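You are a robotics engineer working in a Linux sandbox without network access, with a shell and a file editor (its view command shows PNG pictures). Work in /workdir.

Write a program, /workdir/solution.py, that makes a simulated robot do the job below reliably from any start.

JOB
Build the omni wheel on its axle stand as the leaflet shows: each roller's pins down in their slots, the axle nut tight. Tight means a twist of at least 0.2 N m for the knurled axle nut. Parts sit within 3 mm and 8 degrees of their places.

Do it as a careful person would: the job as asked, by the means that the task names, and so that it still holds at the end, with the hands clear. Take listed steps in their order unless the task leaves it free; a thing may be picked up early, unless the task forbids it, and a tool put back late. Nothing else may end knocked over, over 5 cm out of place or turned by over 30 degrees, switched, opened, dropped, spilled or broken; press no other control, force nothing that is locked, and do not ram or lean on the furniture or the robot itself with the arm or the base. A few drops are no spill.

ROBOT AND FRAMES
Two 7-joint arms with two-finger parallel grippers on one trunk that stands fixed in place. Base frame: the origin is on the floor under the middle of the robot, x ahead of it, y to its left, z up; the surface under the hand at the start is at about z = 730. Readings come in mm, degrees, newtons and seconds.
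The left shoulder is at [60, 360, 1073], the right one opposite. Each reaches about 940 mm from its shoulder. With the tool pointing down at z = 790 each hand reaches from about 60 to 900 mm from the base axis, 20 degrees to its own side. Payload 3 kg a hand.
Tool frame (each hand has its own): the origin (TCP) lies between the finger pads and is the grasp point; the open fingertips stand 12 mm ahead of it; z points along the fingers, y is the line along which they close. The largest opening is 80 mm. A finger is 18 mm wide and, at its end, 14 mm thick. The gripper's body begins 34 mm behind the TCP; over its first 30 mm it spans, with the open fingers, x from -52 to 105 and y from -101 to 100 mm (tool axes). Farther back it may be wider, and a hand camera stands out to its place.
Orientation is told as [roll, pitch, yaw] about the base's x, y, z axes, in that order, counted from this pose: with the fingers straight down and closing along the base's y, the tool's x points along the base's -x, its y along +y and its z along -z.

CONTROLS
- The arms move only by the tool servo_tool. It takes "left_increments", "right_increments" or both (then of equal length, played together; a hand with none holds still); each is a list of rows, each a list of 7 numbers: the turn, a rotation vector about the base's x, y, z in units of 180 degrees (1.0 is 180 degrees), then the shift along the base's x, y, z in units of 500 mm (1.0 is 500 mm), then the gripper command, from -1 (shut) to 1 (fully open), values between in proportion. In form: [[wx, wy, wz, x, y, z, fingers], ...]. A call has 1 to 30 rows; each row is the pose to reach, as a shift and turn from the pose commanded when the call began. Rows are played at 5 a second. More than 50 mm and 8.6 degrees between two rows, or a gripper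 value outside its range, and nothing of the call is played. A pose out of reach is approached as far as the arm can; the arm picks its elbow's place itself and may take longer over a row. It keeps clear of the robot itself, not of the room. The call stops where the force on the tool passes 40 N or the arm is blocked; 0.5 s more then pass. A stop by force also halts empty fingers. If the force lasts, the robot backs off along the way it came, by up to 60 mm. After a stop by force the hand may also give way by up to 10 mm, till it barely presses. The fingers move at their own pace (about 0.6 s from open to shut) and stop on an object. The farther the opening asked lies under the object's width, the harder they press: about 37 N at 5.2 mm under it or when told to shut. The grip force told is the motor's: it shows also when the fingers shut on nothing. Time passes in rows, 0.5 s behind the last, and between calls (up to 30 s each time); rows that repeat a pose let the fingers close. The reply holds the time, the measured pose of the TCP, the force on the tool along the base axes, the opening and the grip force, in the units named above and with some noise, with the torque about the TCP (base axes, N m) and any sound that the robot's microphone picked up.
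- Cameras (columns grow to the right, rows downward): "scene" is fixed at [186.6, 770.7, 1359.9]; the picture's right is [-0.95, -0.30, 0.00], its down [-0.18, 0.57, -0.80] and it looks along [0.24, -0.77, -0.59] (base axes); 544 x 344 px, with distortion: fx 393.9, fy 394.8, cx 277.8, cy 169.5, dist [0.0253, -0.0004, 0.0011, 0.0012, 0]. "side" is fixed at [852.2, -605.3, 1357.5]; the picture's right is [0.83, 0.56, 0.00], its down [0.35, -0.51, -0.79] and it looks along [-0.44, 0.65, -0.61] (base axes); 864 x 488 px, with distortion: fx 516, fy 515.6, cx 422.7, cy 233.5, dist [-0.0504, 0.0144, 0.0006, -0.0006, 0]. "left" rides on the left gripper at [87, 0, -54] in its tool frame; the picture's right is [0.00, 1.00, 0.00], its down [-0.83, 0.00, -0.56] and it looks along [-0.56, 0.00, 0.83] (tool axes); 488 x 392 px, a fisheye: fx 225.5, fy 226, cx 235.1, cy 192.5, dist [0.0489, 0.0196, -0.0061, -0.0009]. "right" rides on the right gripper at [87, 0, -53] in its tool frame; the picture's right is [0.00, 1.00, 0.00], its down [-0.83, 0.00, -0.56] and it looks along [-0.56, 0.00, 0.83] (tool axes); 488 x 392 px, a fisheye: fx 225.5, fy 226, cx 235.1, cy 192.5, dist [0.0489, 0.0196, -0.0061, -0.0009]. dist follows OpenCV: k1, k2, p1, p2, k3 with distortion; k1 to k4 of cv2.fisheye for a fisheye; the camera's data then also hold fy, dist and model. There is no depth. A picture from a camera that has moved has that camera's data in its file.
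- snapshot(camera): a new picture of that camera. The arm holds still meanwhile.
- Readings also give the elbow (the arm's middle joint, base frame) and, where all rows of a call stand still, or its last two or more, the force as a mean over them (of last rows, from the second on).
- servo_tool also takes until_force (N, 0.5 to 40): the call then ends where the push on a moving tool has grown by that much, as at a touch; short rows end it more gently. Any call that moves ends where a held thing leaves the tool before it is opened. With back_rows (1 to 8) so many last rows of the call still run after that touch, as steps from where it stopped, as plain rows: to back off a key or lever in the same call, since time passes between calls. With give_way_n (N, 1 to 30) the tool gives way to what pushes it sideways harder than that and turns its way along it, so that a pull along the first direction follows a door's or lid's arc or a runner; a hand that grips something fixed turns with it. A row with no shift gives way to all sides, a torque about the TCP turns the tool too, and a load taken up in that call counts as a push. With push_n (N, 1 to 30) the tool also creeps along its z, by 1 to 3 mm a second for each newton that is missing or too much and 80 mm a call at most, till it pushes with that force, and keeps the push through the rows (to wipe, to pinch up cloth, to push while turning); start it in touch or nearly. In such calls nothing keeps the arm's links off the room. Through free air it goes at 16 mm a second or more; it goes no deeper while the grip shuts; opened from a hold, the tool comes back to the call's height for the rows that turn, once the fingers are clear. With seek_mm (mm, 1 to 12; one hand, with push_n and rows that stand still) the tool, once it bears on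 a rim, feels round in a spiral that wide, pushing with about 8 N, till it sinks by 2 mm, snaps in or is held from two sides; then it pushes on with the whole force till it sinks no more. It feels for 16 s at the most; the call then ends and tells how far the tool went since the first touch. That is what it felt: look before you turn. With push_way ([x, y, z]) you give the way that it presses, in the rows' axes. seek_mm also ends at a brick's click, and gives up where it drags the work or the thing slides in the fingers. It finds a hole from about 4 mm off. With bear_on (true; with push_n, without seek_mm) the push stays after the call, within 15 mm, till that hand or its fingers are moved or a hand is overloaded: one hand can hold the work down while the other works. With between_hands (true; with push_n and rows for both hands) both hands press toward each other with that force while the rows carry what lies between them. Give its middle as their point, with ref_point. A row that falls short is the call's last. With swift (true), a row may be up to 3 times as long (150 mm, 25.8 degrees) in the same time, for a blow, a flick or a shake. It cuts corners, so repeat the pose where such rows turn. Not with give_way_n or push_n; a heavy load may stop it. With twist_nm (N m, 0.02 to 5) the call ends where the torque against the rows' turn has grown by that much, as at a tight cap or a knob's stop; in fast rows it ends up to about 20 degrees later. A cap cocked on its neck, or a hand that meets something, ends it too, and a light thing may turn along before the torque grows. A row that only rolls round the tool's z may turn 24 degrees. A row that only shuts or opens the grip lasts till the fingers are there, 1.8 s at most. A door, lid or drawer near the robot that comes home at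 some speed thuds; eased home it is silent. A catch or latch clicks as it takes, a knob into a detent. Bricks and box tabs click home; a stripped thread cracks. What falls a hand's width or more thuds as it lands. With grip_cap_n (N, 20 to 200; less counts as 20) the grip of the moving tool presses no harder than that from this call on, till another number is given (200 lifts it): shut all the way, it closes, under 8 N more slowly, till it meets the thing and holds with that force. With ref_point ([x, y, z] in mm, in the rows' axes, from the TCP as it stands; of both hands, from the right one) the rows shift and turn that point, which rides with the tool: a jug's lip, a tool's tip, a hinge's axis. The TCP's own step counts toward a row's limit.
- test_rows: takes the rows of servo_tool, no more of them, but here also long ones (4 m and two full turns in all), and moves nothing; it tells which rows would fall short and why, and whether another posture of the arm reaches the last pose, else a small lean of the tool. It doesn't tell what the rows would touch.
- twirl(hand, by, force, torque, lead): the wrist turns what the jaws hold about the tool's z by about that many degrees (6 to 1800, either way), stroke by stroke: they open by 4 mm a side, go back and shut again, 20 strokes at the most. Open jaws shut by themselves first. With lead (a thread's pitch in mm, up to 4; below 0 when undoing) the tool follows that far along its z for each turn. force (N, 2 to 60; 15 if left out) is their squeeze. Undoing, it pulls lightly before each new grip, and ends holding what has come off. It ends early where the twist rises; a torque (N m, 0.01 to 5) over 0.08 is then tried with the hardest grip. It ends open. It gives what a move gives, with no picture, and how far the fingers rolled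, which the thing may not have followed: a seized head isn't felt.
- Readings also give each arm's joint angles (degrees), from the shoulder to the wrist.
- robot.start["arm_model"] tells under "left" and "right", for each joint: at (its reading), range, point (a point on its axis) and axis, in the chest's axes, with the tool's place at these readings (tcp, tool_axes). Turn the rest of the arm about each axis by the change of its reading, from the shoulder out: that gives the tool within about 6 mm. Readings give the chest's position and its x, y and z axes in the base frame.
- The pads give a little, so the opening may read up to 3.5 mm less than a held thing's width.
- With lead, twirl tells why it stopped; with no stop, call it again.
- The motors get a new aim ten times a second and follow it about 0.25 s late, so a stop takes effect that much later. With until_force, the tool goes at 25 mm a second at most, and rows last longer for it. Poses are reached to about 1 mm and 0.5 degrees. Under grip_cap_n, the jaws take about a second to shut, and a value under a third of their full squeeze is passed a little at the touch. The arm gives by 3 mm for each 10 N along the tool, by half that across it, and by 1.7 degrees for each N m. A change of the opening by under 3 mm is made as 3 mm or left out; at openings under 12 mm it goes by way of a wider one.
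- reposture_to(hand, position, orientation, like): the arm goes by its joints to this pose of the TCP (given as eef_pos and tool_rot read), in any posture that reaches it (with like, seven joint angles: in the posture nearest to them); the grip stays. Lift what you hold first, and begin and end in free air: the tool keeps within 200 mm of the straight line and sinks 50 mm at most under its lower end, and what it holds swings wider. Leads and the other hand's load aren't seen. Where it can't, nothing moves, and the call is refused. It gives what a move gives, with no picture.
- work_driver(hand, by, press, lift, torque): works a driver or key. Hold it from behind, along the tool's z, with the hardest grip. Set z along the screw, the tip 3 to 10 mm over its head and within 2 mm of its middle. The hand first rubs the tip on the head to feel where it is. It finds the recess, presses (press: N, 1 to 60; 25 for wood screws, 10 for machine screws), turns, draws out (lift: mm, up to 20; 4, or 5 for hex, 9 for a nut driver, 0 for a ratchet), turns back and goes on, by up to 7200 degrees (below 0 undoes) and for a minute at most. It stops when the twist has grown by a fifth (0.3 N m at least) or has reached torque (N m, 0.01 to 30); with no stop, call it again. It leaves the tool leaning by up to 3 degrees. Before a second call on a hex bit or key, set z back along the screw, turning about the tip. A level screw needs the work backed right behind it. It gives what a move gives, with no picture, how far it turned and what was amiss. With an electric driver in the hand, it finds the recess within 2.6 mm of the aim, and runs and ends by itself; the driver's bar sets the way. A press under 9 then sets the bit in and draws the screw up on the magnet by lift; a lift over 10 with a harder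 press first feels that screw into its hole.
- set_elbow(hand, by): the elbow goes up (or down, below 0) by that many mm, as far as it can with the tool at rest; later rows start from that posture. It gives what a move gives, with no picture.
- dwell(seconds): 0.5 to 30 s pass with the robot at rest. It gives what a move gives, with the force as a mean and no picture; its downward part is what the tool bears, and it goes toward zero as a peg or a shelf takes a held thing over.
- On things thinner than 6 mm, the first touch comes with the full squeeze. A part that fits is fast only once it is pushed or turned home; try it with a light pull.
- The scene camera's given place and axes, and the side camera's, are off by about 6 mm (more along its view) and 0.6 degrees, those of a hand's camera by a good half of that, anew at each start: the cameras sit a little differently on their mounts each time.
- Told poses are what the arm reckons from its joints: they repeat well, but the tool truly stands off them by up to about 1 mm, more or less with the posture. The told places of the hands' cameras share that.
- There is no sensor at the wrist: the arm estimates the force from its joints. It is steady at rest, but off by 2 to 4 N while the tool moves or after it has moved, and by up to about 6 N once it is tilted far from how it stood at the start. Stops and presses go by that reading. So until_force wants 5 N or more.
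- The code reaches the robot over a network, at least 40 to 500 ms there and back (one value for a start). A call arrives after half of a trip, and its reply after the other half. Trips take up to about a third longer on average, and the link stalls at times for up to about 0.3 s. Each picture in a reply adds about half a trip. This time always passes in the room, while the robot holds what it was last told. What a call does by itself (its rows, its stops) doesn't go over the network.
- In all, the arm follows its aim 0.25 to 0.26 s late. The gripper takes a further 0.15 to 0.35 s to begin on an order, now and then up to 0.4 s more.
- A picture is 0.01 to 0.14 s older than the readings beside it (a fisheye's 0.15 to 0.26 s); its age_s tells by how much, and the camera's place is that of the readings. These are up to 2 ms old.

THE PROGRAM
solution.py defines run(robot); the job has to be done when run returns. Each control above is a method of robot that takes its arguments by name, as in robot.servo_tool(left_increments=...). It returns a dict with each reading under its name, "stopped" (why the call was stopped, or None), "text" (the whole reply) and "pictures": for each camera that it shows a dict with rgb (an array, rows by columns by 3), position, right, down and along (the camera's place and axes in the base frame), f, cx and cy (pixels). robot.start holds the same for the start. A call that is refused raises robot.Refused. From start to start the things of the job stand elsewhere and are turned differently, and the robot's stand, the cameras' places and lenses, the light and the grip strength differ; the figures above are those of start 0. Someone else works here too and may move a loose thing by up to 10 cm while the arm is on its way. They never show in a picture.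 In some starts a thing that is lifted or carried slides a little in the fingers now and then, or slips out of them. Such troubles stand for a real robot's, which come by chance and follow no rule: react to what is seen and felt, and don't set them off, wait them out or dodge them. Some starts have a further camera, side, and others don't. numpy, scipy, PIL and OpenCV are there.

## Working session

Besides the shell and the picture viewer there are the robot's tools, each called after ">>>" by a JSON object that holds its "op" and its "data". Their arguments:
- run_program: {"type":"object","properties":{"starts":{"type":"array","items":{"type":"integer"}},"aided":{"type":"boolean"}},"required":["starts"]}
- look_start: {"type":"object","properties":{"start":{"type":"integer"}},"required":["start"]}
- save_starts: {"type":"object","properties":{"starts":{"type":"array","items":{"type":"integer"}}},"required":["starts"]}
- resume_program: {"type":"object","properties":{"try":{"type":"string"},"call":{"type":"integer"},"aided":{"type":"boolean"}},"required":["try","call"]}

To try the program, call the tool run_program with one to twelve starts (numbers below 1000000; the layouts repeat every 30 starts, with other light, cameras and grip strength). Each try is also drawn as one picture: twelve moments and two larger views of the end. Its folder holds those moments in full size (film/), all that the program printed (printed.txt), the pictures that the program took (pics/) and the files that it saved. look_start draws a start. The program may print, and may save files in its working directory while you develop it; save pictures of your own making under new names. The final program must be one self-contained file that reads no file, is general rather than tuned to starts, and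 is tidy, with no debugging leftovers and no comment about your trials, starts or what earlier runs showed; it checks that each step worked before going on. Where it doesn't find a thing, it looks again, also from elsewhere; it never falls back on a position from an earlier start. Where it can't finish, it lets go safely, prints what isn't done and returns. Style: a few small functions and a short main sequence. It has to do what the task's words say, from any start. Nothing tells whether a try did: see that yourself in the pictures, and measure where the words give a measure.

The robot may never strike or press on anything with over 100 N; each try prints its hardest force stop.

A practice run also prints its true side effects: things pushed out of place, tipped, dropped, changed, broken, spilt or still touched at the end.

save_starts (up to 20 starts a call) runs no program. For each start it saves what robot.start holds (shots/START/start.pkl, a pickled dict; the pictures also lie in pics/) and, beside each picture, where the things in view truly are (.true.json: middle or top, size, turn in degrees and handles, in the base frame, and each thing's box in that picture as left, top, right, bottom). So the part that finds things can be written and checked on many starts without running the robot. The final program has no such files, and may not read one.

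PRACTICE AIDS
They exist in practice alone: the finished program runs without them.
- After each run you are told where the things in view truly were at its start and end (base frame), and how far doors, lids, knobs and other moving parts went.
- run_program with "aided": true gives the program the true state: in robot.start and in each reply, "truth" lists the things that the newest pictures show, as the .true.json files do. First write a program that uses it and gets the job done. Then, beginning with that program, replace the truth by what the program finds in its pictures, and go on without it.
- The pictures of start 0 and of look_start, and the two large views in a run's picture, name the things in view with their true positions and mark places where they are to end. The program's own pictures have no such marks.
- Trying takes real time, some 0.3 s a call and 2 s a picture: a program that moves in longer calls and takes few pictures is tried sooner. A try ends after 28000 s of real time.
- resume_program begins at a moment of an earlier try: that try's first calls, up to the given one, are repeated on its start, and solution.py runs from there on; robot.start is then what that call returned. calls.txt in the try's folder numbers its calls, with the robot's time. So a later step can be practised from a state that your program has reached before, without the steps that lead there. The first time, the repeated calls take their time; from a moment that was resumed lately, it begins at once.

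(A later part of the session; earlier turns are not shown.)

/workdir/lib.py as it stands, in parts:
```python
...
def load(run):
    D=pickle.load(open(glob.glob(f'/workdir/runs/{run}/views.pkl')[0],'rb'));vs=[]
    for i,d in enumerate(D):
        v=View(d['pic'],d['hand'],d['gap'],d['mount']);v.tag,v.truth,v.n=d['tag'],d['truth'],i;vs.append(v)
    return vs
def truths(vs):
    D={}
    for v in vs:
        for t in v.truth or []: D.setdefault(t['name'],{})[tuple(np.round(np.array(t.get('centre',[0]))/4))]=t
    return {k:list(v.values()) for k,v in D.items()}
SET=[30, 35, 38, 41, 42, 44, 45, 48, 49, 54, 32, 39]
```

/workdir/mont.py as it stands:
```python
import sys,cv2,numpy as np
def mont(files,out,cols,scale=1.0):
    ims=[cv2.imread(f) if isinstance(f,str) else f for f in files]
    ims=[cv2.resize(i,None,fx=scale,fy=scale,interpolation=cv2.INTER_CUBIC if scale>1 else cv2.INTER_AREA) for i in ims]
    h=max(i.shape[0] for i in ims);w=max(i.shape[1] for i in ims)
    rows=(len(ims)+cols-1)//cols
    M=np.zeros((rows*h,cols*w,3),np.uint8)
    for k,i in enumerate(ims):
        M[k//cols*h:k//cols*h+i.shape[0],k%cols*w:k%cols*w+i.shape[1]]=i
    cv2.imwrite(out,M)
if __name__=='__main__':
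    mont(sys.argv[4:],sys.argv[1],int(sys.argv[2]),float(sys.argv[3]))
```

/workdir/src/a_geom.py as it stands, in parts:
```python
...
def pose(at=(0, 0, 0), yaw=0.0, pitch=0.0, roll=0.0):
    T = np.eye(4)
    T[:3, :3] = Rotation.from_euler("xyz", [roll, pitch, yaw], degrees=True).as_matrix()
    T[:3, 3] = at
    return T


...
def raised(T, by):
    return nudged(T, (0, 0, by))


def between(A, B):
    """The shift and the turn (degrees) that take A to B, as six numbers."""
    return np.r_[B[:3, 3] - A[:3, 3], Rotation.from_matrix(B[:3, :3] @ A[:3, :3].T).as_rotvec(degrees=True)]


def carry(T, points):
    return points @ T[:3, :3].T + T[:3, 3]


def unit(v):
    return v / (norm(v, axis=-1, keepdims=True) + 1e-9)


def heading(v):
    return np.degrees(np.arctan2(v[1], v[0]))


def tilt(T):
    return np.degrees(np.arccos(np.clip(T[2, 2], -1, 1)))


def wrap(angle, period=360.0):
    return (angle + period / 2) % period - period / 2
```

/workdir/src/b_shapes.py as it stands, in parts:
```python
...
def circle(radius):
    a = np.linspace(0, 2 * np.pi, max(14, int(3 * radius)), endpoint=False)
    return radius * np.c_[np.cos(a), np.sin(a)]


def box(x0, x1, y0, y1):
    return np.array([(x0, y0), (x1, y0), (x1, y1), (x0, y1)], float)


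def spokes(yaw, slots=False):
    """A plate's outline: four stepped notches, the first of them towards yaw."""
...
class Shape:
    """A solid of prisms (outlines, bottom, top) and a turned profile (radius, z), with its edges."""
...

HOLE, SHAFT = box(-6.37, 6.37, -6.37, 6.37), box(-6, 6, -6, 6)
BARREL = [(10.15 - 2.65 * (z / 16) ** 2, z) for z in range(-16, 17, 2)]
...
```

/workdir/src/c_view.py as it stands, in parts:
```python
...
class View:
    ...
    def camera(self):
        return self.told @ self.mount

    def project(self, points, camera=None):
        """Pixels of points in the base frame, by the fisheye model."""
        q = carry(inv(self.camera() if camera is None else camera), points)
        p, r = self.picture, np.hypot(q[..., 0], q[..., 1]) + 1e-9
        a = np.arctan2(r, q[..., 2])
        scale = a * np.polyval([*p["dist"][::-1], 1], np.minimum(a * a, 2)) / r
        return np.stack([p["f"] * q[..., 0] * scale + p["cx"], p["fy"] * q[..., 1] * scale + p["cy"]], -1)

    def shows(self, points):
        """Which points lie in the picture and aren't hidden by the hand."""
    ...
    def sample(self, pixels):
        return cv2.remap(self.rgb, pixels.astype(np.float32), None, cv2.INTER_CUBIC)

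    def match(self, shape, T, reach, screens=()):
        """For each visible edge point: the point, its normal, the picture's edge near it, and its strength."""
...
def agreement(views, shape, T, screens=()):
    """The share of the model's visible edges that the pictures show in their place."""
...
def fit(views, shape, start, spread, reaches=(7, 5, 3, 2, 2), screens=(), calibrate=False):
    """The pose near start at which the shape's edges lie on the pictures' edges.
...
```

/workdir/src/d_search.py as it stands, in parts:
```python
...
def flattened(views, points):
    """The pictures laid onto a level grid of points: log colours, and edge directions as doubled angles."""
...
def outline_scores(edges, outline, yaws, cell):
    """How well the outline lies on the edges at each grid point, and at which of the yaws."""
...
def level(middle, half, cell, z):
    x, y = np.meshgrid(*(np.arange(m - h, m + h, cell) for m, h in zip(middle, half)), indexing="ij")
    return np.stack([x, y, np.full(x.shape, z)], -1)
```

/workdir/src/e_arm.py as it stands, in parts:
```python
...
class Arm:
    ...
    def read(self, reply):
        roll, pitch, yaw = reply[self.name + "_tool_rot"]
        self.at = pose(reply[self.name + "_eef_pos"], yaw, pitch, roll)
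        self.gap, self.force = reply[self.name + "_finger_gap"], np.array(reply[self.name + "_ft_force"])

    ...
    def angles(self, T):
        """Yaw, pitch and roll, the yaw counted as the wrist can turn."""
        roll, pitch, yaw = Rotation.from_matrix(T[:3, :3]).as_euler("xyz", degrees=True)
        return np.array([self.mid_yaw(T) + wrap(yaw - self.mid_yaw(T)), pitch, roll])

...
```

View /workdir/v/a.jpg

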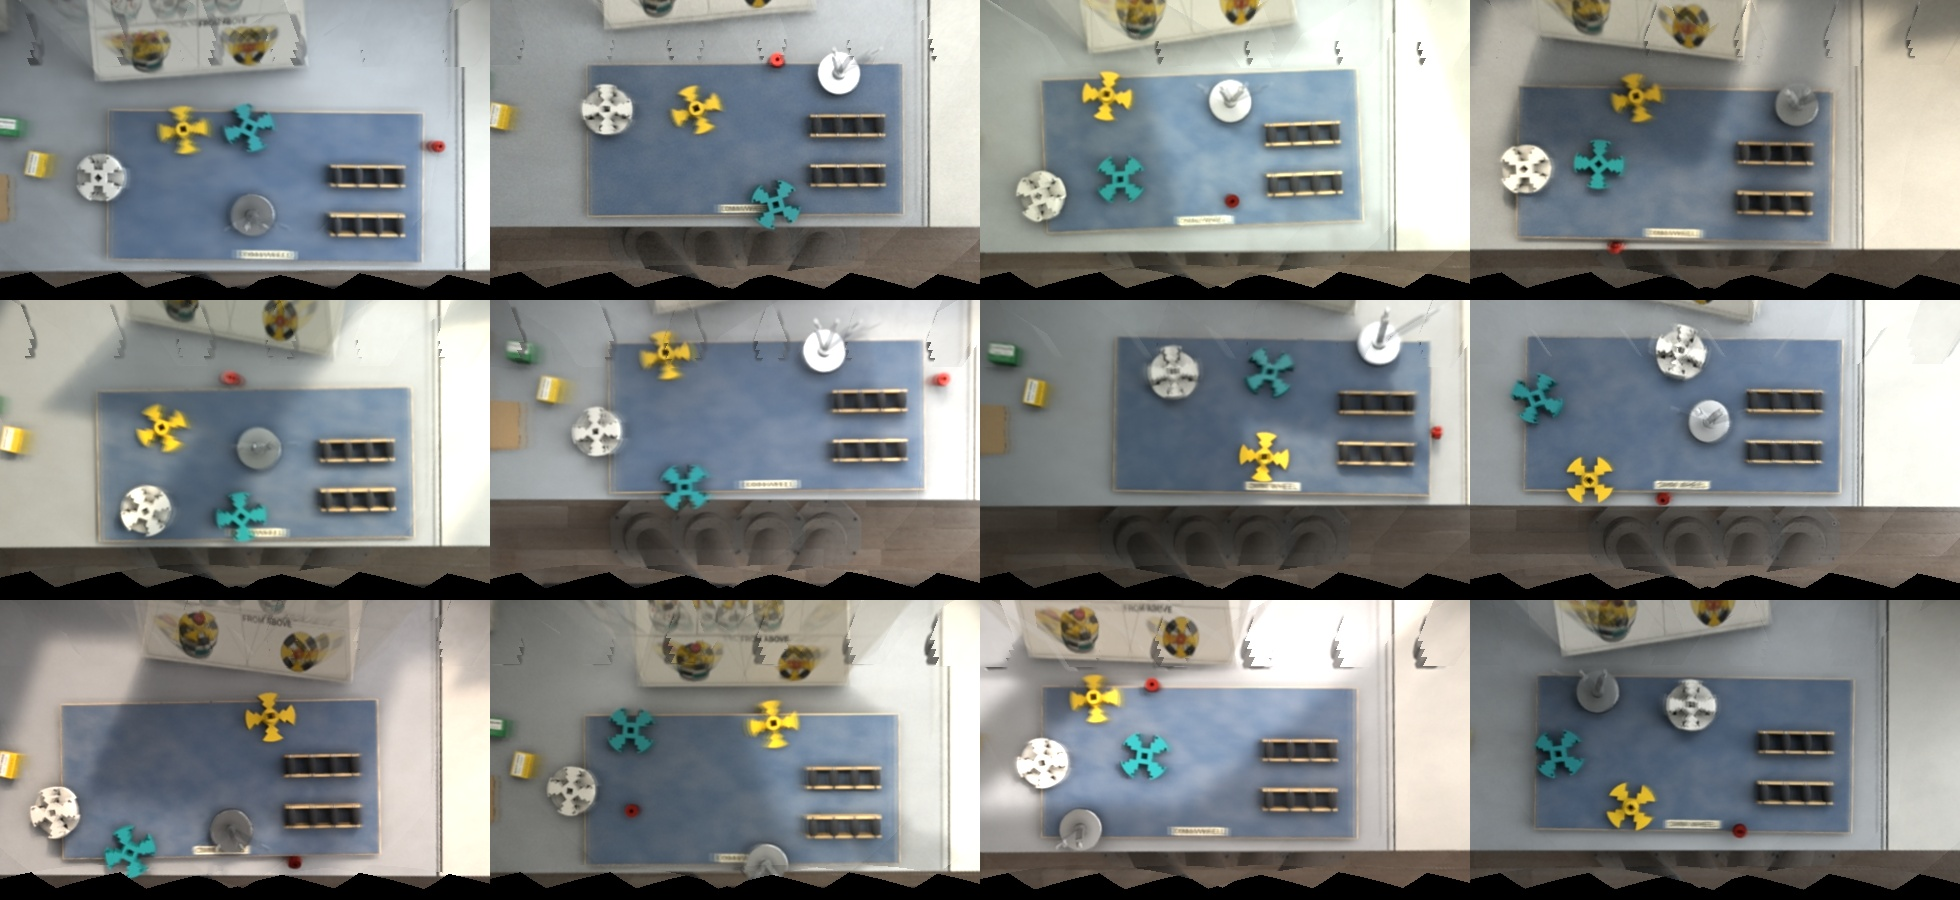

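```bash
cd /workdir && cat > t3.py <<'EOF'
from lib import *
import time
ROLL=np.array([(z,r) for r,z in BARREL]+[(-z,-r) for r,z in BARREL])
K={'roller carrier':(spokes(0),13.9,90,(-.8,0),14),'double carrier':(spokes(45),20.8,90,(0,-.04),14),'spoked cover':(spokes(45),6.8,90,(.18,-1),14),
'axle stand':(circle(42),12,1,(0,0),36),'knurled axle nut':(circle(12.8),8,1,(1.05,-.15),10),'rubber roller':(ROLL,11,180,(0,0),8)}
for s in SET:
    vs=load(f'019_start{s}')[:4];W=truths(vs);t=time.time()
    P=level((500,40),(400,640),3,740);c,e=flattened(vs,P)
    sc,yw=outline_scores(e,box(-160,160,-320,320),np.arange(-10,10.1,.5),3);i=np.unravel_index(sc.argmax(),sc.shape)
    b=W.get('blue project board',[dict(centre=[0,0],yaw=0)])[0];B=pose(P[i],yw[i])
    sc2=sc.copy();sc2[i[0]-3:i[0]+4,i[1]-5:i[1]+6]=0
    o=f"{s} board {(P[i][:2]-b['centre'][:2])} {yw[i]-b['yaw']-90} {sc[i]:.2f}/{sc2.max():.2f}"
    for n,(ol,h,per,tint,r) in K.items():
        P=level(B[:2,3],(260,460),2,742+h);c,e=flattened(vs,P)
        sc,yw=outline_scores(e,ol,np.arange(0,per,per/18 if per>1 else 1),2)
        m=cv2.blur(c,(r//2*2-1,)*2);d=norm(m[...,[0,2]]-m[...,[1]]-tint,axis=-1)
        sc=sc-np.maximum(0,d-.12-.3*norm(tint))
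        q=carry(inv(B),P);sc[(abs(q[...,0])>200)]=-9
        pk=np.argwhere((sc==ndimage.maximum_filter(sc,9 if 'rub' in n else 21))&(sc>-1));pk=sorted(map(tuple,pk),key=lambda i:-sc[i])[:40]
        tr=np.array([t['centre'][:2] for t in W[n]]);ok=[norm(tr-P[i][:2],axis=1).min()<(7 if 'rub' in n else 14) for i in pk]
        good=[sc[i] for i,k in zip(pk,ok) if k];bad=[sc[i] for i,k in zip(pk,ok) if not k]
        o+=f" | {n[:4]} {len(good)} {min(good or [-9]):.2f}/{max(bad or [-9]):.2f}"
    print(o,f'{time.time()-t:.1f}s')
EOF
python3 t3.py
```

```text
30 board [-4.  0.] 0.0 0.56/0.52 | roll 1 0.35/0.09 | doub 1 0.33/0.15 | spok 1 0.52/0.11 | axle 1 0.55/0.30 | knur 1 0.58/-0.25 | rubb 10 0.43/0.52 2.5s
35 board [-5.  5.] 0.5 0.61/0.49 | roll 1 0.49/0.12 | doub 1 0.51/0.16 | spok 1 0.62/0.10 | axle 1 0.79/0.26 | knur 1 0.74/-0.15 | rubb 8 0.43/0.47 2.4s
38 board [-6.  7.] 0.0 0.59/0.48 | roll 1 0.53/0.10 | doub 1 0.43/0.14 | spok 1 0.62/0.09 | axle 1 0.83/0.36 | knur 1 0.88/-0.25 | rubb 8 0.42/0.48 2.5s
41 board [-4.  5.] 0.0 0.58/0.48 | roll 1 0.48/0.10 | doub 1 0.45/0.16 | spok 1 0.55/0.10 | axle 1 0.60/0.30 | knur 1 0.34/-0.20 | rubb 7 0.43/0.53 2.5s
42 board [-3.  2.] 0.0 0.72/0.58 | roll 1 0.35/0.11 | doub 1 0.39/0.16 | spok 1 0.53/0.09 | axle 1 0.63/0.29 | knur 1 0.48/-0.20 | rubb 2 0.55/0.53 2.5s
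44 board [0. 4.] -0.5 0.53/0.45 | roll 1 0.29/0.09 | doub 1 0.28/0.17 | spok 1 0.48/0.09 | axle 1 0.77/0.28 | knur 1 0.62/-0.20 | rubb 7 0.44/0.52 2.5s
45 board [-1.  2.] 0.0 0.68/0.52 | roll 1 0.47/0.11 | doub 1 0.46/0.16 | spok 1 0.60/0.12 | axle 1 0.66/0.32 | knur 1 0.76/-0.16 | rubb 8 0.39/0.60 2.5s
48 board [-5.  1.] -0.5 0.56/0.47 | roll 1 0.50/0.12 | doub 1 0.41/0.13 | spok 1 0.62/0.09 | axle 1 0.78/0.28 | knur 1 0.74/-0.20 | rubb 7 0.42/0.57 2.5s
49 board [-2. -2.] 0.0 0.58/0.46 | roll 1 0.48/0.12 | doub 1 0.38/0.17 | spok 1 0.59/0.10 | axle 1 0.51/0.32 | knur 1 0.81/-0.05 | rubb 8 0.52/0.59 2.6s
54 board [-9. 10.] 0.5 0.54/0.47 | roll 1 0.42/0.09 | doub 1 0.36/0.17 | spok 1 0.49/0.14 | axle 1 0.37/0.32 | knur 1 0.88/-0.13 | rubb 8 0.37/0.52 2.5s
32 board [-10.  11.] 0.0 0.57/0.48 | roll 1 0.45/0.09 | doub 1 0.51/0.14 | spok 1 0.58/0.11 | axle 1 0.73/0.24 | knur 1 0.81/-0.16 | rubb 8 0.45/0.47 2.5s
39 board [-3.  2.] 0.0 0.62/0.49 | roll 1 0.51/0.10 | doub 1 0.52/0.17 | spok 1 0.64/0.09 | axle 1 0.64/0.27 | knur 1 0.81/-0.27 | rubb 8 0.51/0.54 2.5s
```

```bash
cd /workdir && cat > t2.py <<'EOF'
from lib import *
from mont import mont
rows=[[],[],[],[]]
for s in SET[::2]:
    vs=load(f'019_start{s}');W=truths(vs);m=np.mean([t['centre'] for t in W['rubber roller']],0)
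    P=level(m[:2],(100,130),.8,753)
    for r,v in zip(rows,(vs[:4],[vs[3]],[vs[4]],[vs[5]])):
        c,e=flattened(v,P);r.append(np.clip((np.exp(c)-8)*1.5,0,255).astype(np.uint8)[::-1,::-1,::-1])
mont(sum(rows,[]),'v/a.jpg',6)
EOF
python3 t2.py
```

```text
(no output)
```

View /workdir/v/a.jpg

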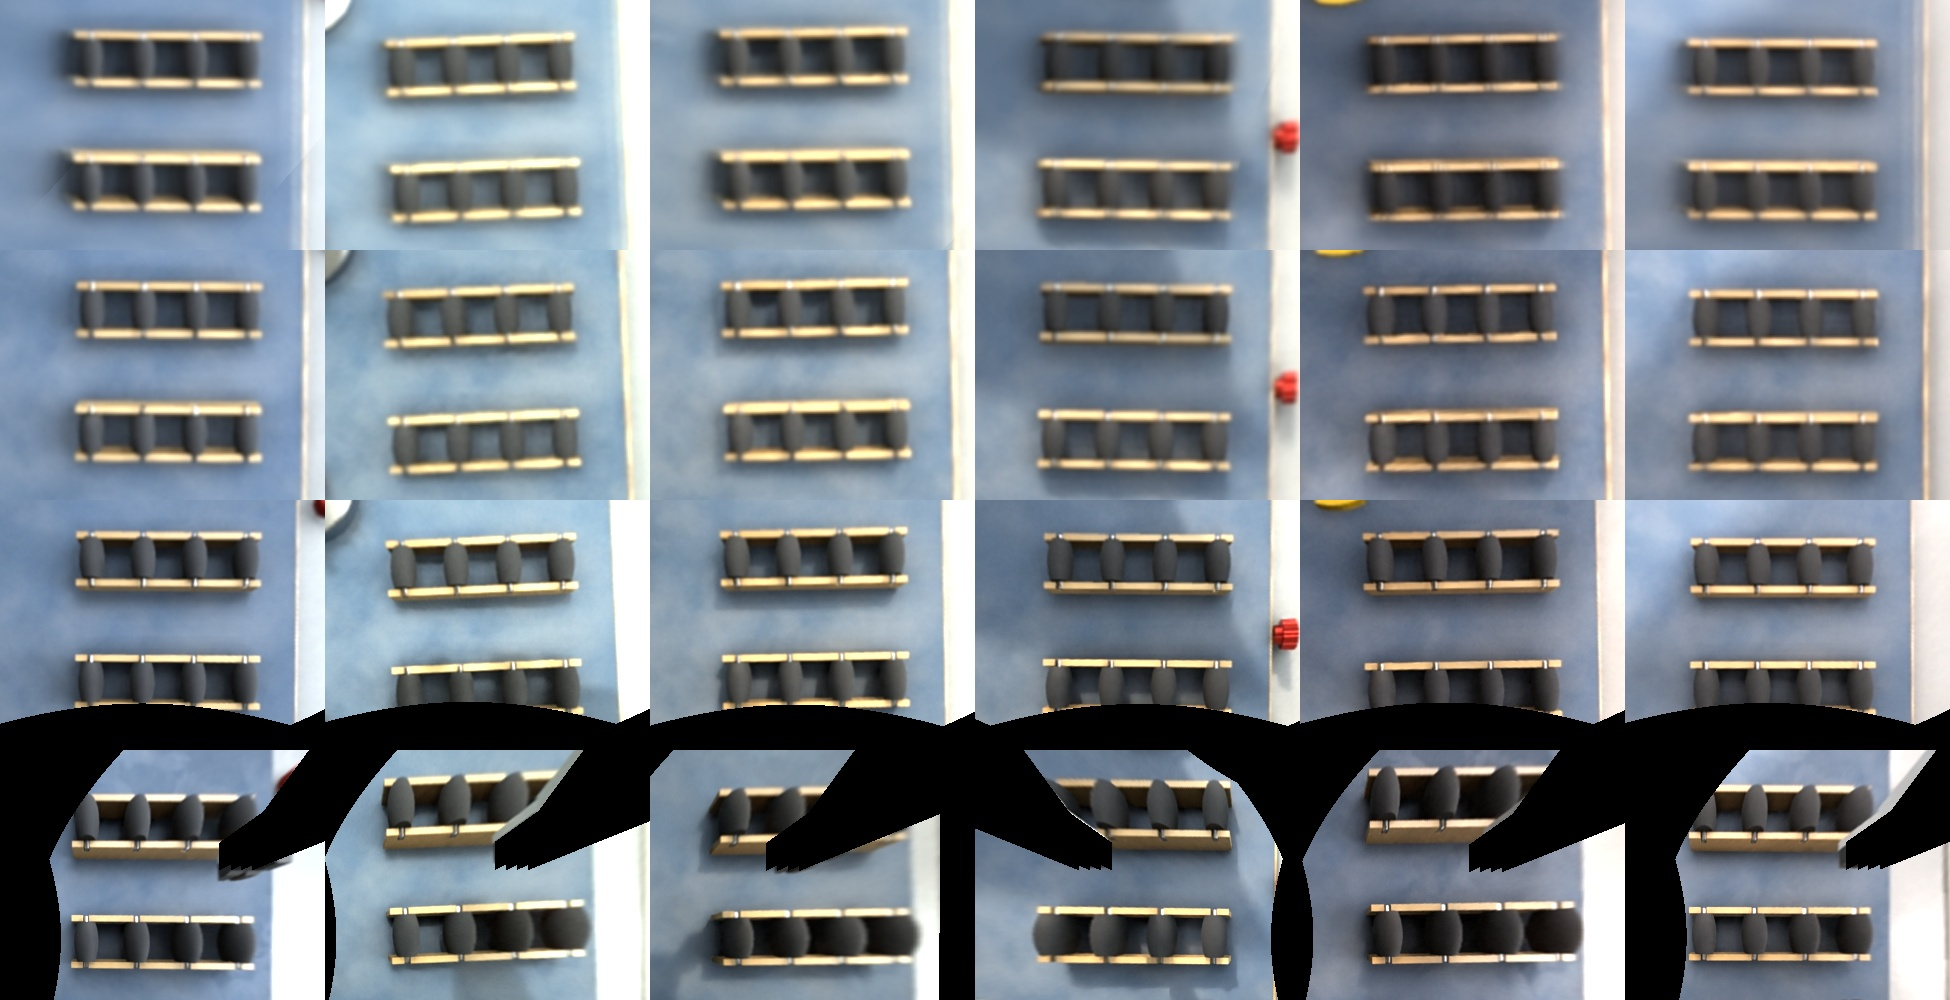

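```bash
cd /workdir && python3 - <<'EOF'
p='src/b_shapes.py';s=open(p).read()
s=s[:s.index('HOLE, SHAFT =')]+'''class Part(Shape):
    """A shape with what tells it in a picture: its colour, and its outlines seen from above.

    tint is the logarithm of red and of blue over green, level the outlines' height over the
    surface, and period the turn after which they look the same.
    """

    def __init__(self, name, tint, outlines, level, period, **solid):
        super().__init__(**solid)
        self.name, self.tint, self.outlines, self.level, self.period = name, tint, outlines, level, period


HOLE, SHAFT = box(-6.37, 6.37, -6.37, 6.37), box(-6, 6, -6, 6)
BARREL = np.array([(10.15 - 2.65 * (z / 16) ** 2, z) for z in range(-16, 17, 2)])
BEDS = (-63, -21, 21, 63)       # where the rollers lie along a rack
RAIL_CUTS = [-74, *(bed + side for bed in BEDS for side in (-2.4, 2.4)), 74]
RAILS = [box(x, x + 5.5, -74, 74) for x in (-22.3, 16.8)]
RAIL_TOPS = [box(x, x + 5.5, *RAIL_CUTS[k:k + 2]) for x in (-22.3, 16.8) for k in range(0, 10, 2)]

STAND = Part("axle stand", (0, 0), [circle(42)], 12, 1, prisms=[([SHAFT], 22, 68)],
             profile=[(0, 0), (42, 0), (42, 12), (13.9, 12), (13.9, 22), (4, 22), (4, 86), (0, 86)],
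             lines=[((*corner, 68), (*corner * 0.77, 71)) for corner in SHAFT])
CARRIER = Part("roller carrier", (-0.8, 0), [spokes(0), HOLE], 13.9, 90,
               prisms=[([spokes(0), HOLE], 0, 8.7), ([spokes(0, True), HOLE], 8.7, 13.9)])
DOUBLE = Part("double carrier", (0, -0.04), [spokes(45), HOLE], 20.8, 90,
              prisms=[([spokes(0), HOLE], 0, 6.9), ([spokes(45), HOLE], 6.9, 15.6), ([spokes(45, True), HOLE], 15.6, 20.8)])
COVER = Part("cover", (0.18, -1.0), [spokes(45), HOLE], 6.8, 90,
             prisms=[([spokes(45), HOLE], 0, 6.8), ([circle(14), HOLE], 6.8, 15.8)])
NUT = Part("axle nut", (1.0, -0.15), [circle(12.8)], 8, 1,
           profile=[(0, -7.5), (8, -7.5), (8, -2.5), (12.8, -2.5), (12.8, 7.5), (0, 7.5)],
           lines=[((*a, z), (*b, z)) for z in (-7.5, 7.5) for a, b in zip(circle(4.3), np.roll(circle(4.3), 1, 0))])
ROLLER = Part("roller", (0, 0), [np.vstack([BARREL, -BARREL])[:, ::-1]], 10.1, 180,
              profile=[(0, -21.5), (1.9, -21.5), (1.9, -16), *BARREL, (1.9, 16), (1.9, 21.5), (0, 21.5)])
RACK = Part("roller rack", (0.12, -0.2), RAIL_TOPS, 14, 180, prisms=[(RAILS, 0, 9), (RAIL_TOPS, 9, 14)])


'''
open(p,'w').write(s)
EOF
cat > src/d_search.py <<'EOF'
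# ---------------------------------------------------------------- finding things

def grid(middle, half, cell):
    x, y = np.meshgrid(*(np.arange(m - h, m + h, cell) for m, h in zip(middle, half)), indexing="ij")
    return np.stack([x, y, np.full(x.shape, middle[2])], -1)


def flattened(views, points):
    """The pictures laid onto a level grid: their tints, and their edge directions as doubled angles."""
    tints, edges, total = 0, 0, 1e-3
    for view in views:
        flat = np.log(np.maximum(view.sample(view.project(points)), 0) + 8)
        doubled = ((cv2.Sobel(flat, -1, 0, 1) + 1j * cv2.Sobel(flat, -1, 1, 0)) ** 2).sum(-1)
        weight = view.shows(points) * unit(view.camera()[:3, 3] - points)[..., 2] ** 4
        tints = tints + weight[..., None] * (flat[..., [0, 2]] - flat[..., [1]])
        edges = edges + weight * doubled / (abs(doubled) + 0.3)
        total = total + weight
    return tints / total[..., None], edges / total


def template(outlines, yaw, cell):
    """Turned outlines on a grid: the area within them, and their normals as doubled angles."""
    half = int(norm(np.vstack(outlines), axis=1).max() / cell) + 3
    rings = [ring @ pose(yaw=yaw)[:2, :2].T / cell + half for ring in outlines]
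    area, rim = np.zeros((2 * half + 1,) * 2), np.zeros((2 * half + 1,) * 2, complex)
    cv2.fillPoly(area, [np.int32(16 * ring[:, ::-1]) for ring in rings], 1, shift=4)
    for ring in rings:
        sides = np.roll(ring, 1, 0) - ring
        doubled = -(sides @ (1, 1j)) ** 2 / norm(sides, axis=1)
        n = int(2 * norm(sides, axis=1).max()) + 1
        spots = ring + sides * (np.arange(n)[:, None, None] + 0.5) / n
        np.add.at(rim, tuple(spots.round().astype(int).T), doubled[:, None] / n)
    return area / area.sum(), ndimage.gaussian_filter(rim / abs(rim).sum(), 0.6)


def sightings(views, part, points, yaws=None):
    """The level poses on a grid at which the part's outline and colour show, the likeliest first."""
    cell = points[1, 0, 0] - points[0, 0, 0]
    yaws = np.arange(0, part.period, max(1, part.period / 18)) if yaws is None else yaws
    tints, edges = flattened(views, points)
    off_colour = np.clip(norm(cv2.blur(tints, (3, 3)) - part.tint, axis=-1) - 0.1 - 0.3 * norm(part.tint), 0, 1)
    scores = []
    for yaw in yaws:
        area, rim = template(part.outlines, yaw, cell)
        pairs = (edges.real, rim.real), (edges.imag, rim.imag), (off_colour, -area)
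        scores.append(sum(cv2.filter2D(layer, -1, kernel, borderType=cv2.BORDER_REPLICATE) for layer, kernel in pairs))
    score, turn = np.max(scores, 0), np.argmax(scores, 0)
    peaks = map(tuple, np.argwhere((score == ndimage.maximum_filter(score, int(30 / cell))) & (score > 0.1)))
    return [(pose(points[peak], yaws[turn[peak]]),score[peak]) for peak in sorted(peaks, key=lambda peak: -score[peak])]


EOF
cat > t3.py <<'EOF'
from lib import *
import time
from types import SimpleNamespace
BRD=SimpleNamespace(outlines=[box(-160,160,-320,320)],tint=(-.2,.25))
K={'roller carrier':CARRIER,'double carrier':DOUBLE,'spoked cover':COVER,'axle stand':STAND,'knurled axle nut':NUT,'rack':RACK}
for s in SET:
    vs=load(f'019_start{s}')[:4];W=truths(vs);t=time.time()
    r=sorted(t['centre'] for t in W['rubber roller']);W['rack']=[dict(centre=np.mean(r[:4],0)),dict(centre=np.mean(r[4:],0))]
    c=sightings(vs,BRD,grid((500,40,740),(400,640),3),np.arange(-10,10.1,1));B=c[0][0]
    b=W.get('blue project board',[dict(centre=[0,0],yaw=0)])[0]
    o=f"{s} board {(B[:2,3]-b['centre'][:2])} {heading(B[:,0])-b['yaw']-90:.0f} {c[0][1]:.2f}/{c[1][1]:.2f}"
    for n,part in K.items():
        c=sightings(vs,part,grid((*B[:2,3],742+part.level),(260,460),2),heading(B[:,0])+np.array([-1,0,1]) if n=='rack' else None)
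        c=[x for x in c if abs((inv(B)@x[0])[0,3])<200]
        tr=np.array([t['centre'][:2] for t in W[n]]);d=[norm(tr-T[:2,3],axis=1).min() for T,_ in c]
        good=[x[1] for x,k in zip(c,d) if k<16];bad=[x[1] for x,k in zip(c,d) if k>=16]
        o+=f" | {n[:4]} {d[0]:.0f} {min(good or [-9]):.2f}/{max(bad or [0]):.2f}"
    print(o,f'{d[1]:.0f} {time.time()-t:.1f}s')
EOF
python3 t3.py
```

```text
30 board [-4.  0.] 0 0.52/0.45 | roll 4 0.35/0.00 | doub 6 0.36/0.13 | spok 6 0.49/0.00 | axle 8 0.56/0.31 | knur 5 0.57/0.00 | rack 5 0.66/0.32 7 2.5s
35 board [-5.  5.] 0 0.54/0.41 | roll 1 0.50/0.00 | doub 1 0.53/0.14 | spok 1 0.57/0.00 | axle 2 0.80/0.27 | knur 3 0.71/0.00 | rack 2 0.70/0.32 1 2.3s
38 board [-6.  7.] 0 0.52/0.40 | roll 4 0.55/0.00 | doub 6 0.43/0.12 | spok 6 0.55/0.00 | axle 4 0.85/0.36 | knur 4 0.85/0.00 | rack 4 0.66/0.45 4 2.3s
41 board [-4.  5.] 0 0.50/0.40 | roll 0 0.50/0.00 | doub 3 0.48/0.14 | spok 1 0.52/0.00 | axle 1 0.60/0.29 | knur 4 0.32/0.00 | rack 1 0.69/0.40 3 2.3s
42 board [-3.  2.] 0 0.64/0.49 | roll 8 0.37/0.00 | doub 8 0.40/0.11 | spok 4 0.50/0.00 | axle 5 0.64/0.29 | knur 3 0.47/0.00 | rack 4 0.65/0.45 7 2.4s
44 board [0. 4.] 0 0.46/0.37 | roll 8 0.31/0.00 | doub 5 0.32/0.15 | spok 4 0.42/0.00 | axle 4 0.78/0.26 | knur 8 0.62/0.00 | rack 4 0.69/0.39 6 2.5s
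45 board [-1.  2.] 0 0.62/0.43 | roll 2 0.48/0.00 | doub 2 0.49/0.13 | spok 3 0.59/0.00 | axle 1 0.68/0.33 | knur 4 0.64/0.00 | rack 1 0.69/0.38 3 2.4s
48 board [-5. -2.] -1 0.50/0.42 | roll 2 0.51/0.00 | doub 1 0.45/0.11 | spok 4 0.62/0.00 | axle 3 0.78/0.26 | knur 5 0.74/0.00 | rack 5 0.66/0.40 3 2.4s
49 board [-2. -2.] 0 0.51/0.36 | roll 2 0.49/0.00 | doub 1 0.38/0.15 | spok 1 0.57/0.00 | axle 3 0.52/0.30 | knur 2 0.79/0.00 | rack 2 0.70/0.46 3 2.4s
54 board [-9. 10.] 1 0.42/0.34 | roll 3 0.41/0.00 | doub 2 0.37/0.15 | spok 4 0.47/0.00 | axle 9 0.36/0.33 | knur 2 0.87/0.00 | rack 3 0.64/0.34 4 2.4s
32 board [-10.  11.] 0 0.49/0.41 | roll 4 0.46/0.00 | doub 5 0.51/0.12 | spok 8 0.55/0.00 | axle 4 0.74/0.26 | knur 6 0.81/0.00 | rack 5 0.67/0.37 5 2.4s
39 board [-3.  2.] 0 0.55/0.41 | roll 1 0.53/0.00 | doub 3 0.54/0.15 | spok 1 0.60/0.00 | axle 1 0.65/0.27 | knur 0 0.80/0.00 | rack 2 0.71/0.44 2 2.2s
```

```bash
cd /workdir && cat > t4.py <<'EOF'
from lib import *
import time
FLAT=(6,6,1.5,.7,.7,10);FREE=(6,6,6,15,15,15)
M={}
for s in SET:
    vs=load(f'019_start{s}');t=time.time()
    st=[v for v in vs if v.tag=='stand'];W=truths(st[-1:])['axle stand'][0]
    c=sightings(st,STAND,grid((*W['centre'][:2],754),(120,120),1.5));T=raised(c[0][0],-12)
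    T=fit(st,STAND,T,FLAT,(9,7,5,3,2,2),calibrate=True);M[s]=st[0].mount.copy()
    R=[fit(st,STAND,T@pose(yaw=y),FLAT,(4,3,2,2)) for y in range(0,90,15)]
    print(s,'stand',f'{c[0][1]:.2f}',[f"{wrap(heading(T[:,0])-W['yaw'],90):.1f}:{agreement(st,STAND,T):.2f}" for T in R],f'{time.time()-t:.1f}s',between(np.eye(4),M[s])[:3].round(1))
    v=[v for v in vs if v.tag=='double'];W=truths(v)['double carrier'][0]
    c=sightings(v,DOUBLE,grid((*W['centre'][:2],762.8),(150,150),1.5));T=raised(c[0][0],-20.8)
    T=fit(v,DOUBLE,T,FREE,(9,7,5,3,2,2));print('    double',f'{c[0][1]:.2f}',(carry(T,np.array([0,0,10.4]))-W['centre']).round(1),f"tilt {tilt(T):.1f}/{W['tilt']} dy {wrap(heading(T[:,0])-W['yaw'],90):.1f} ag {agreement(v,DOUBLE,T):.2f}",end='')
    v=[v for v in vs if v.tag=='roller'];r=np.array(sorted(t['centre'] for t in truths(vs)['rubber roller']))[:4]
    c=sightings(v,RACK,grid((*r.mean(0)[:2],756),(60,120),1.5),np.arange(-6,7,2.));T=raised(c[0][0],-14)
    T=fit(v,RACK,T,FLAT,(7,5,3,2,2));print('  rack',f'{c[0][1]:.2f}',(c[0][0][:2,3]-r.mean(0)[:2]).round(1),(T[:3,3]-r.mean(0)+(0,0,11)).round(1),f"ag {agreement(v,RACK,T):.2f}",[round(agreement(v,ROLLER,T@pose((0,b,11),0,90),[(RACK,T)]),2) for b in BEDS])
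EOF
python3 t4.py
```

```text
30 stand 0.78 ['-0.1:0.63', '0.0:0.63', '40.4:0.54', '41.2:0.55', '-0.9:0.63', '-0.3:0.64'] 0.5s [ 1.  -0.1 -0.6]
    double 0.35 [ 3.8 -4.1 -6.4] tilt 11.3/11 dy -0.5 ag 0.76  rack 0.48 [-4.5  1.5] [-4.5 -2.9 -6.5] ag 0.80 [0.48, 0.25, 0.31, 0.5]
35 stand 0.64 ['-0.8:0.78', '-0.8:0.78', '-0.7:0.78', '-14.5:0.66', '-1.0:0.77', '-0.9:0.78'] 0.5s [-1.8  2.2  0. ]
    double 0.59 [ 1.2  1.3 -1.2] tilt 0.3/0 dy 0.3 ag 0.83  rack 0.59 [-1.5  4.5] [-0.5 -1.3 -4. ] ag 0.83 [0.75, 0.31, 0.27, 0.28]
38 stand 0.55 ['-0.8:0.73', '-0.7:0.73', '7.5:0.63', '27.8:0.58', '-0.9:0.73', '-0.8:0.73'] 0.5s [-1.   4.5  0.9]
    double 0.44 [ 0.5 -0.5  0.8] tilt 14.1/14 dy 0.5 ag 0.78  rack 0.72 [ 1.5 -1.5] [ 2.1 -0.7  0. ] ag 0.76 [0.44, 0.27, 0.22, 0.57]
41 stand 0.66 ['-1.8:0.70', '-1.7:0.70', '-1.6:0.70', '-6.0:0.67', '-2.1:0.70', '-2.0:0.70'] 0.5s [-1.  -1.3 -2. ]
    double 0.58 [ 0.5 -0.3  0. ] tilt 0.5/0 dy -0.2 ag 0.75  rack 0.67 [0. 0.] [ 0.6 -0.4 -1.7] ag 0.74 [0.57, 0.27, 0.45, 0.35]
42 stand 0.65 ['-1.6:0.73', '-1.5:0.73', '-1.3:0.73', '-27.3:0.60', '-1.9:0.73', '-1.8:0.73'] 0.5s [ 0.7 -1.3 -6. ]
    double 0.61 [-0.1 -1.2  0.8] tilt 0.3/0 dy 0.0 ag 0.77  rack 0.68 [1.5 1.5] [ 1.  -0.9 -1.3] ag 0.84 [0.68, 0.3, 0.24, 0.37]
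44 stand 0.48 ['0.1:0.77', '0.2:0.77', '30.6:0.63', '32.6:0.64', '-35.6:0.64', '0.1:0.77'] 0.5s [-0.5 -3.2 -6.6]
    double 0.28 [ 7.2 -0.8 -5.4] tilt 9.7/10 dy -0.4 ag 0.76  rack 0.70 [0. 0.] [ 0.2 -1.  -0.6] ag 0.77 [0.33, 0.27, 0.51, 0.74]
45 stand 0.69 ['0.6:0.78', '0.7:0.78', '0.7:0.78', '8.6:0.68', '0.4:0.78', '0.5:0.78'] 0.5s [-0.1  2.  -1.9]
    double 0.54 [-3.9  2.1  4.3] tilt 0.3/0 dy 0.6 ag 0.79  rack 0.69 [0.  1.5] [0.6 0.6 0.1] ag 0.74 [0.19, 0.25, 0.26, 0.73]
48 stand 0.70 ['0.3:0.78', '0.4:0.78', '0.4:0.78', '13.2:0.66', '0.2:0.78', '0.2:0.78'] 0.5s [-0.4  1.8  3.4]
    double 0.58 [-1.8 -0.5  1.8] tilt 0.4/0 dy -0.0 ag 0.83  rack 0.65 [-1.5 -1.5] [-0.9  0.2  0.8] ag 0.69 [0.58, 0.3, 0.27, 0.44]
49 stand 0.58 ['-0.8:0.69', '-0.8:0.68', '0.3:0.69', '33.5:0.54', '-1.0:0.69', '-0.9:0.68'] 0.5s [-2.5 -1.2  4.2]
    double 0.43 [ 0.8 -2.   0.2] tilt 12.8/13 dy -0.9 ag 0.81  rack 0.67 [ 0. -3.] [ 0.6 -2.  -0.3] ag 0.75 [0.67, 0.26, 0.3, 0.34]
54 stand 0.53 ['-1.1:0.74', '-1.0:0.74', '-0.9:0.74', '-6.1:0.71', '-1.2:0.74', '-1.1:0.74'] 0.5s [-0.3  2.4 -5.8]
    double 0.44 [-0.8  0.9  0.3] tilt 9.7/10 dy 0.7 ag 0.78  rack 0.71 [0. 3.] [-0.4 -0.3 -2. ] ag 0.86 [0.41, 0.35, 0.36, 0.52]
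32 stand 0.57 ['-0.6:0.72', '-0.4:0.72', '7.1:0.66', '24.5:0.62', '-1.0:0.72', '-0.7:0.72'] 0.5s [-1.3  3.6 -3.4]
    double 0.59 [-0.2  1.4  0.5] tilt 0.1/0 dy -0.2 ag 0.82  rack 0.73 [1.5 3. ] [ 1.1  2.2 -1.1] ag 0.78 [0.57, 0.32, 0.34, 0.44]
39 stand 0.67 ['-1.1:0.72', '-1.0:0.73', '-0.9:0.73', '-24.2:0.59', '-1.5:0.73', '-1.2:0.73'] 0.5s [ 2.6 -1.1  2.3]
    double 0.63 [0.  1.2 1.2] tilt 0.5/0 dy -0.3 ag 0.81  rack 0.64 [0. 0.] [0.7 1.3 0.2] ag 0.72 [0.6, 0.26, 0.44, 0.47]
```

```bash
cd /workdir && cat > t5.py <<'EOF'
from lib import *
from mont import mont
ims=[]
for s in SET[:9]+[32]:
    vs=[v for v in load(f'019_start{s}') if v.tag=='nut'];W=truths(vs)['knurled axle nut'][0]
    for v in vs:
        p=v.project(np.array(W['centre']));im=cv2.getRectSubPix(v.picture['rgb'],(72,72),tuple(map(float,p)))
        im=cv2.resize(im[...,::-1],None,fx=2.7,fy=2.7,interpolation=cv2.INTER_CUBIC);cv2.putText(im,f"{s} t{W['tilt']}",(4,14),0,.5,(0,255,255),1);ims.append(im)
mont(ims,'v/a.jpg',10)
EOF
python3 t5.py
```

```text
(no output)
```

View /workdir/v/a.jpg

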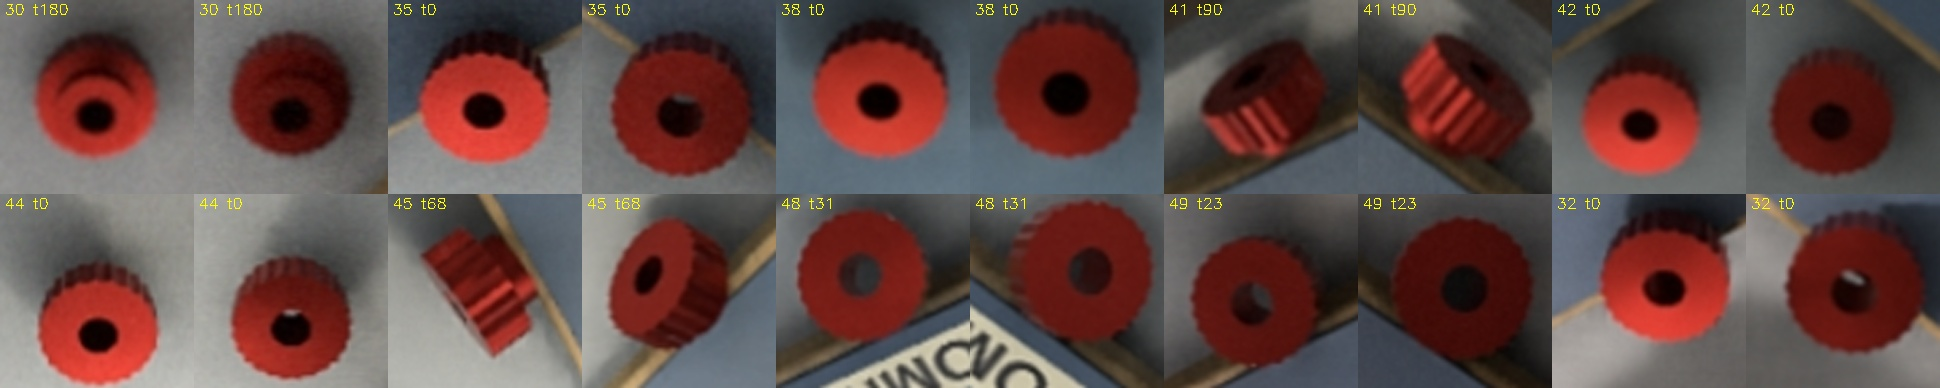

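```bash
cd /workdir && cat >> lib.py <<'EOF'
def draw(v,items,centre,size=(200,150),sc=3):
    p=np.round(v.project(np.array(centre,float))).astype(int);o=p-np.array(size)//2
    im=cv2.warpAffine(v.picture['rgb'][...,::-1].copy(),np.array([[sc,0,-o[0]*sc],[0,sc,-o[1]*sc]],float),(int(size[0]*sc),int(size[1]*sc)),flags=cv2.INTER_CUBIC)
    im=(255*(im/255.)**.7).astype(np.uint8)
    for k,(sh,T) in enumerate(items):
        pts=v.match(sh,T,2,[x for j,x in enumerate(items) if j!=k])[0]
        for q in (v.project(carry(T,pts))-o)*sc: cv2.circle(im,tuple(np.int32(q*4)),3,[(0,255,0),(255,0,255),(0,0,255)][min(k,2)],-1,shift=2)
    return im
EOF
cat > t6.py <<'EOF'
from lib import *
from mont import mont
FLAT=(6,6,1.5,.7,.7,10);FREE=(6,6,6,15,15,15)
ims=[];data=[]
for s in (38,41,42,44,45,48,49,54,32,39):
    vs=load(f'019_start{s}')
    st=[v for v in vs if v.tag=='stand'];W=truths(st[-1:])['axle stand'][0]
    fit(st,STAND,pose((*W['centre'][:2],742),W['yaw']),FLAT,(9,7,5,3,2,2),calibrate=True)
    v=[v for v in vs if v.tag=='roller'];r=np.array(sorted(t['centre'] for t in truths(vs)['rubber roller']))[:4]
    c=sightings(v,RACK,grid((*r.mean(0)[:2],756),(60,120),1.5),np.arange(-6,7,2.));T=raised(c[0][0],-14)
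    T=fit(v,RACK,T,(6,6,5,2,2,10),(7,5,3,2,2));data.append((v,T))
    ims.append(draw(v[0],[(RACK,T)]+[(ROLLER,T@pose((0,b,11),0,90)) for b in BEDS],T[:3,3]+(0,0,14),(130,260),3))
mont(ims[:5],'v/a.jpg',5)
def rack(inner,outer,end,slot,depth):
    cuts=[-end,*(b+s for b in BEDS for s in (-slot,slot)),end];xs=((-outer,-inner),(inner,outer))
    return Shape([([box(*x,-end,end) for x in xs],0,14-depth),([box(*x,*cuts[k:k+2]) for x in xs for k in range(0,10,2)],14-depth,14)])
p=[16.8,22.3,74,2.4,5]
def sc(p):
    R=rack(*p);return np.mean([agreement(v,R,fit(v,R,T,(6,6,5,2,2,10),(3,2),S_),S_) for v,T in data for S_ in [[(ROLLER,T@pose((0,b,11),0,90)) for b in BEDS]]])
for it in range(2):
  for i in range(5):
    ds=np.array([-.6,-.3,0,.3,.6])*(2 if i in(2,4) else 1)/(1+it);r=[sc([x+d*(j==i) for j,x in enumerate(p)]) for d in ds];p[i]+=ds[np.argmax(r)];print(i,np.round(r,3),np.round(p,2))
EOF
python3 t6.py
```

```text
0 [0.562 0.746 0.851 0.832 0.807] [16.8 22.3 74.   2.4  5. ]
1 [0.909 0.886 0.851 0.719 0.599] [16.8 21.7 74.   2.4  5. ]
2 [0.884 0.896 0.909 0.931 0.931] [16.8 21.7 75.2  2.4  5. ]
3 [0.913 0.917 0.931 0.915 0.902] [16.8 21.7 75.2  2.4  5. ]
4 [0.914 0.922 0.931 0.912 0.917] [16.8 21.7 75.2  2.4  5. ]
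0 [0.881 0.889 0.931 0.906 0.861] [16.8 21.7 75.2  2.4  5. ]
1 [0.881 0.916 0.931 0.922 0.922] [16.8 21.7 75.2  2.4  5. ]
2 [0.931 0.934 0.931 0.912 0.893] [16.8 21.7 74.9  2.4  5. ]
3 [0.918 0.928 0.934 0.935 0.927] [16.8  21.7  74.9   2.55  5.  ]
4 [0.928 0.933 0.935 0.919 0.917] [16.8  21.7  74.9   2.55  5.  ]
```

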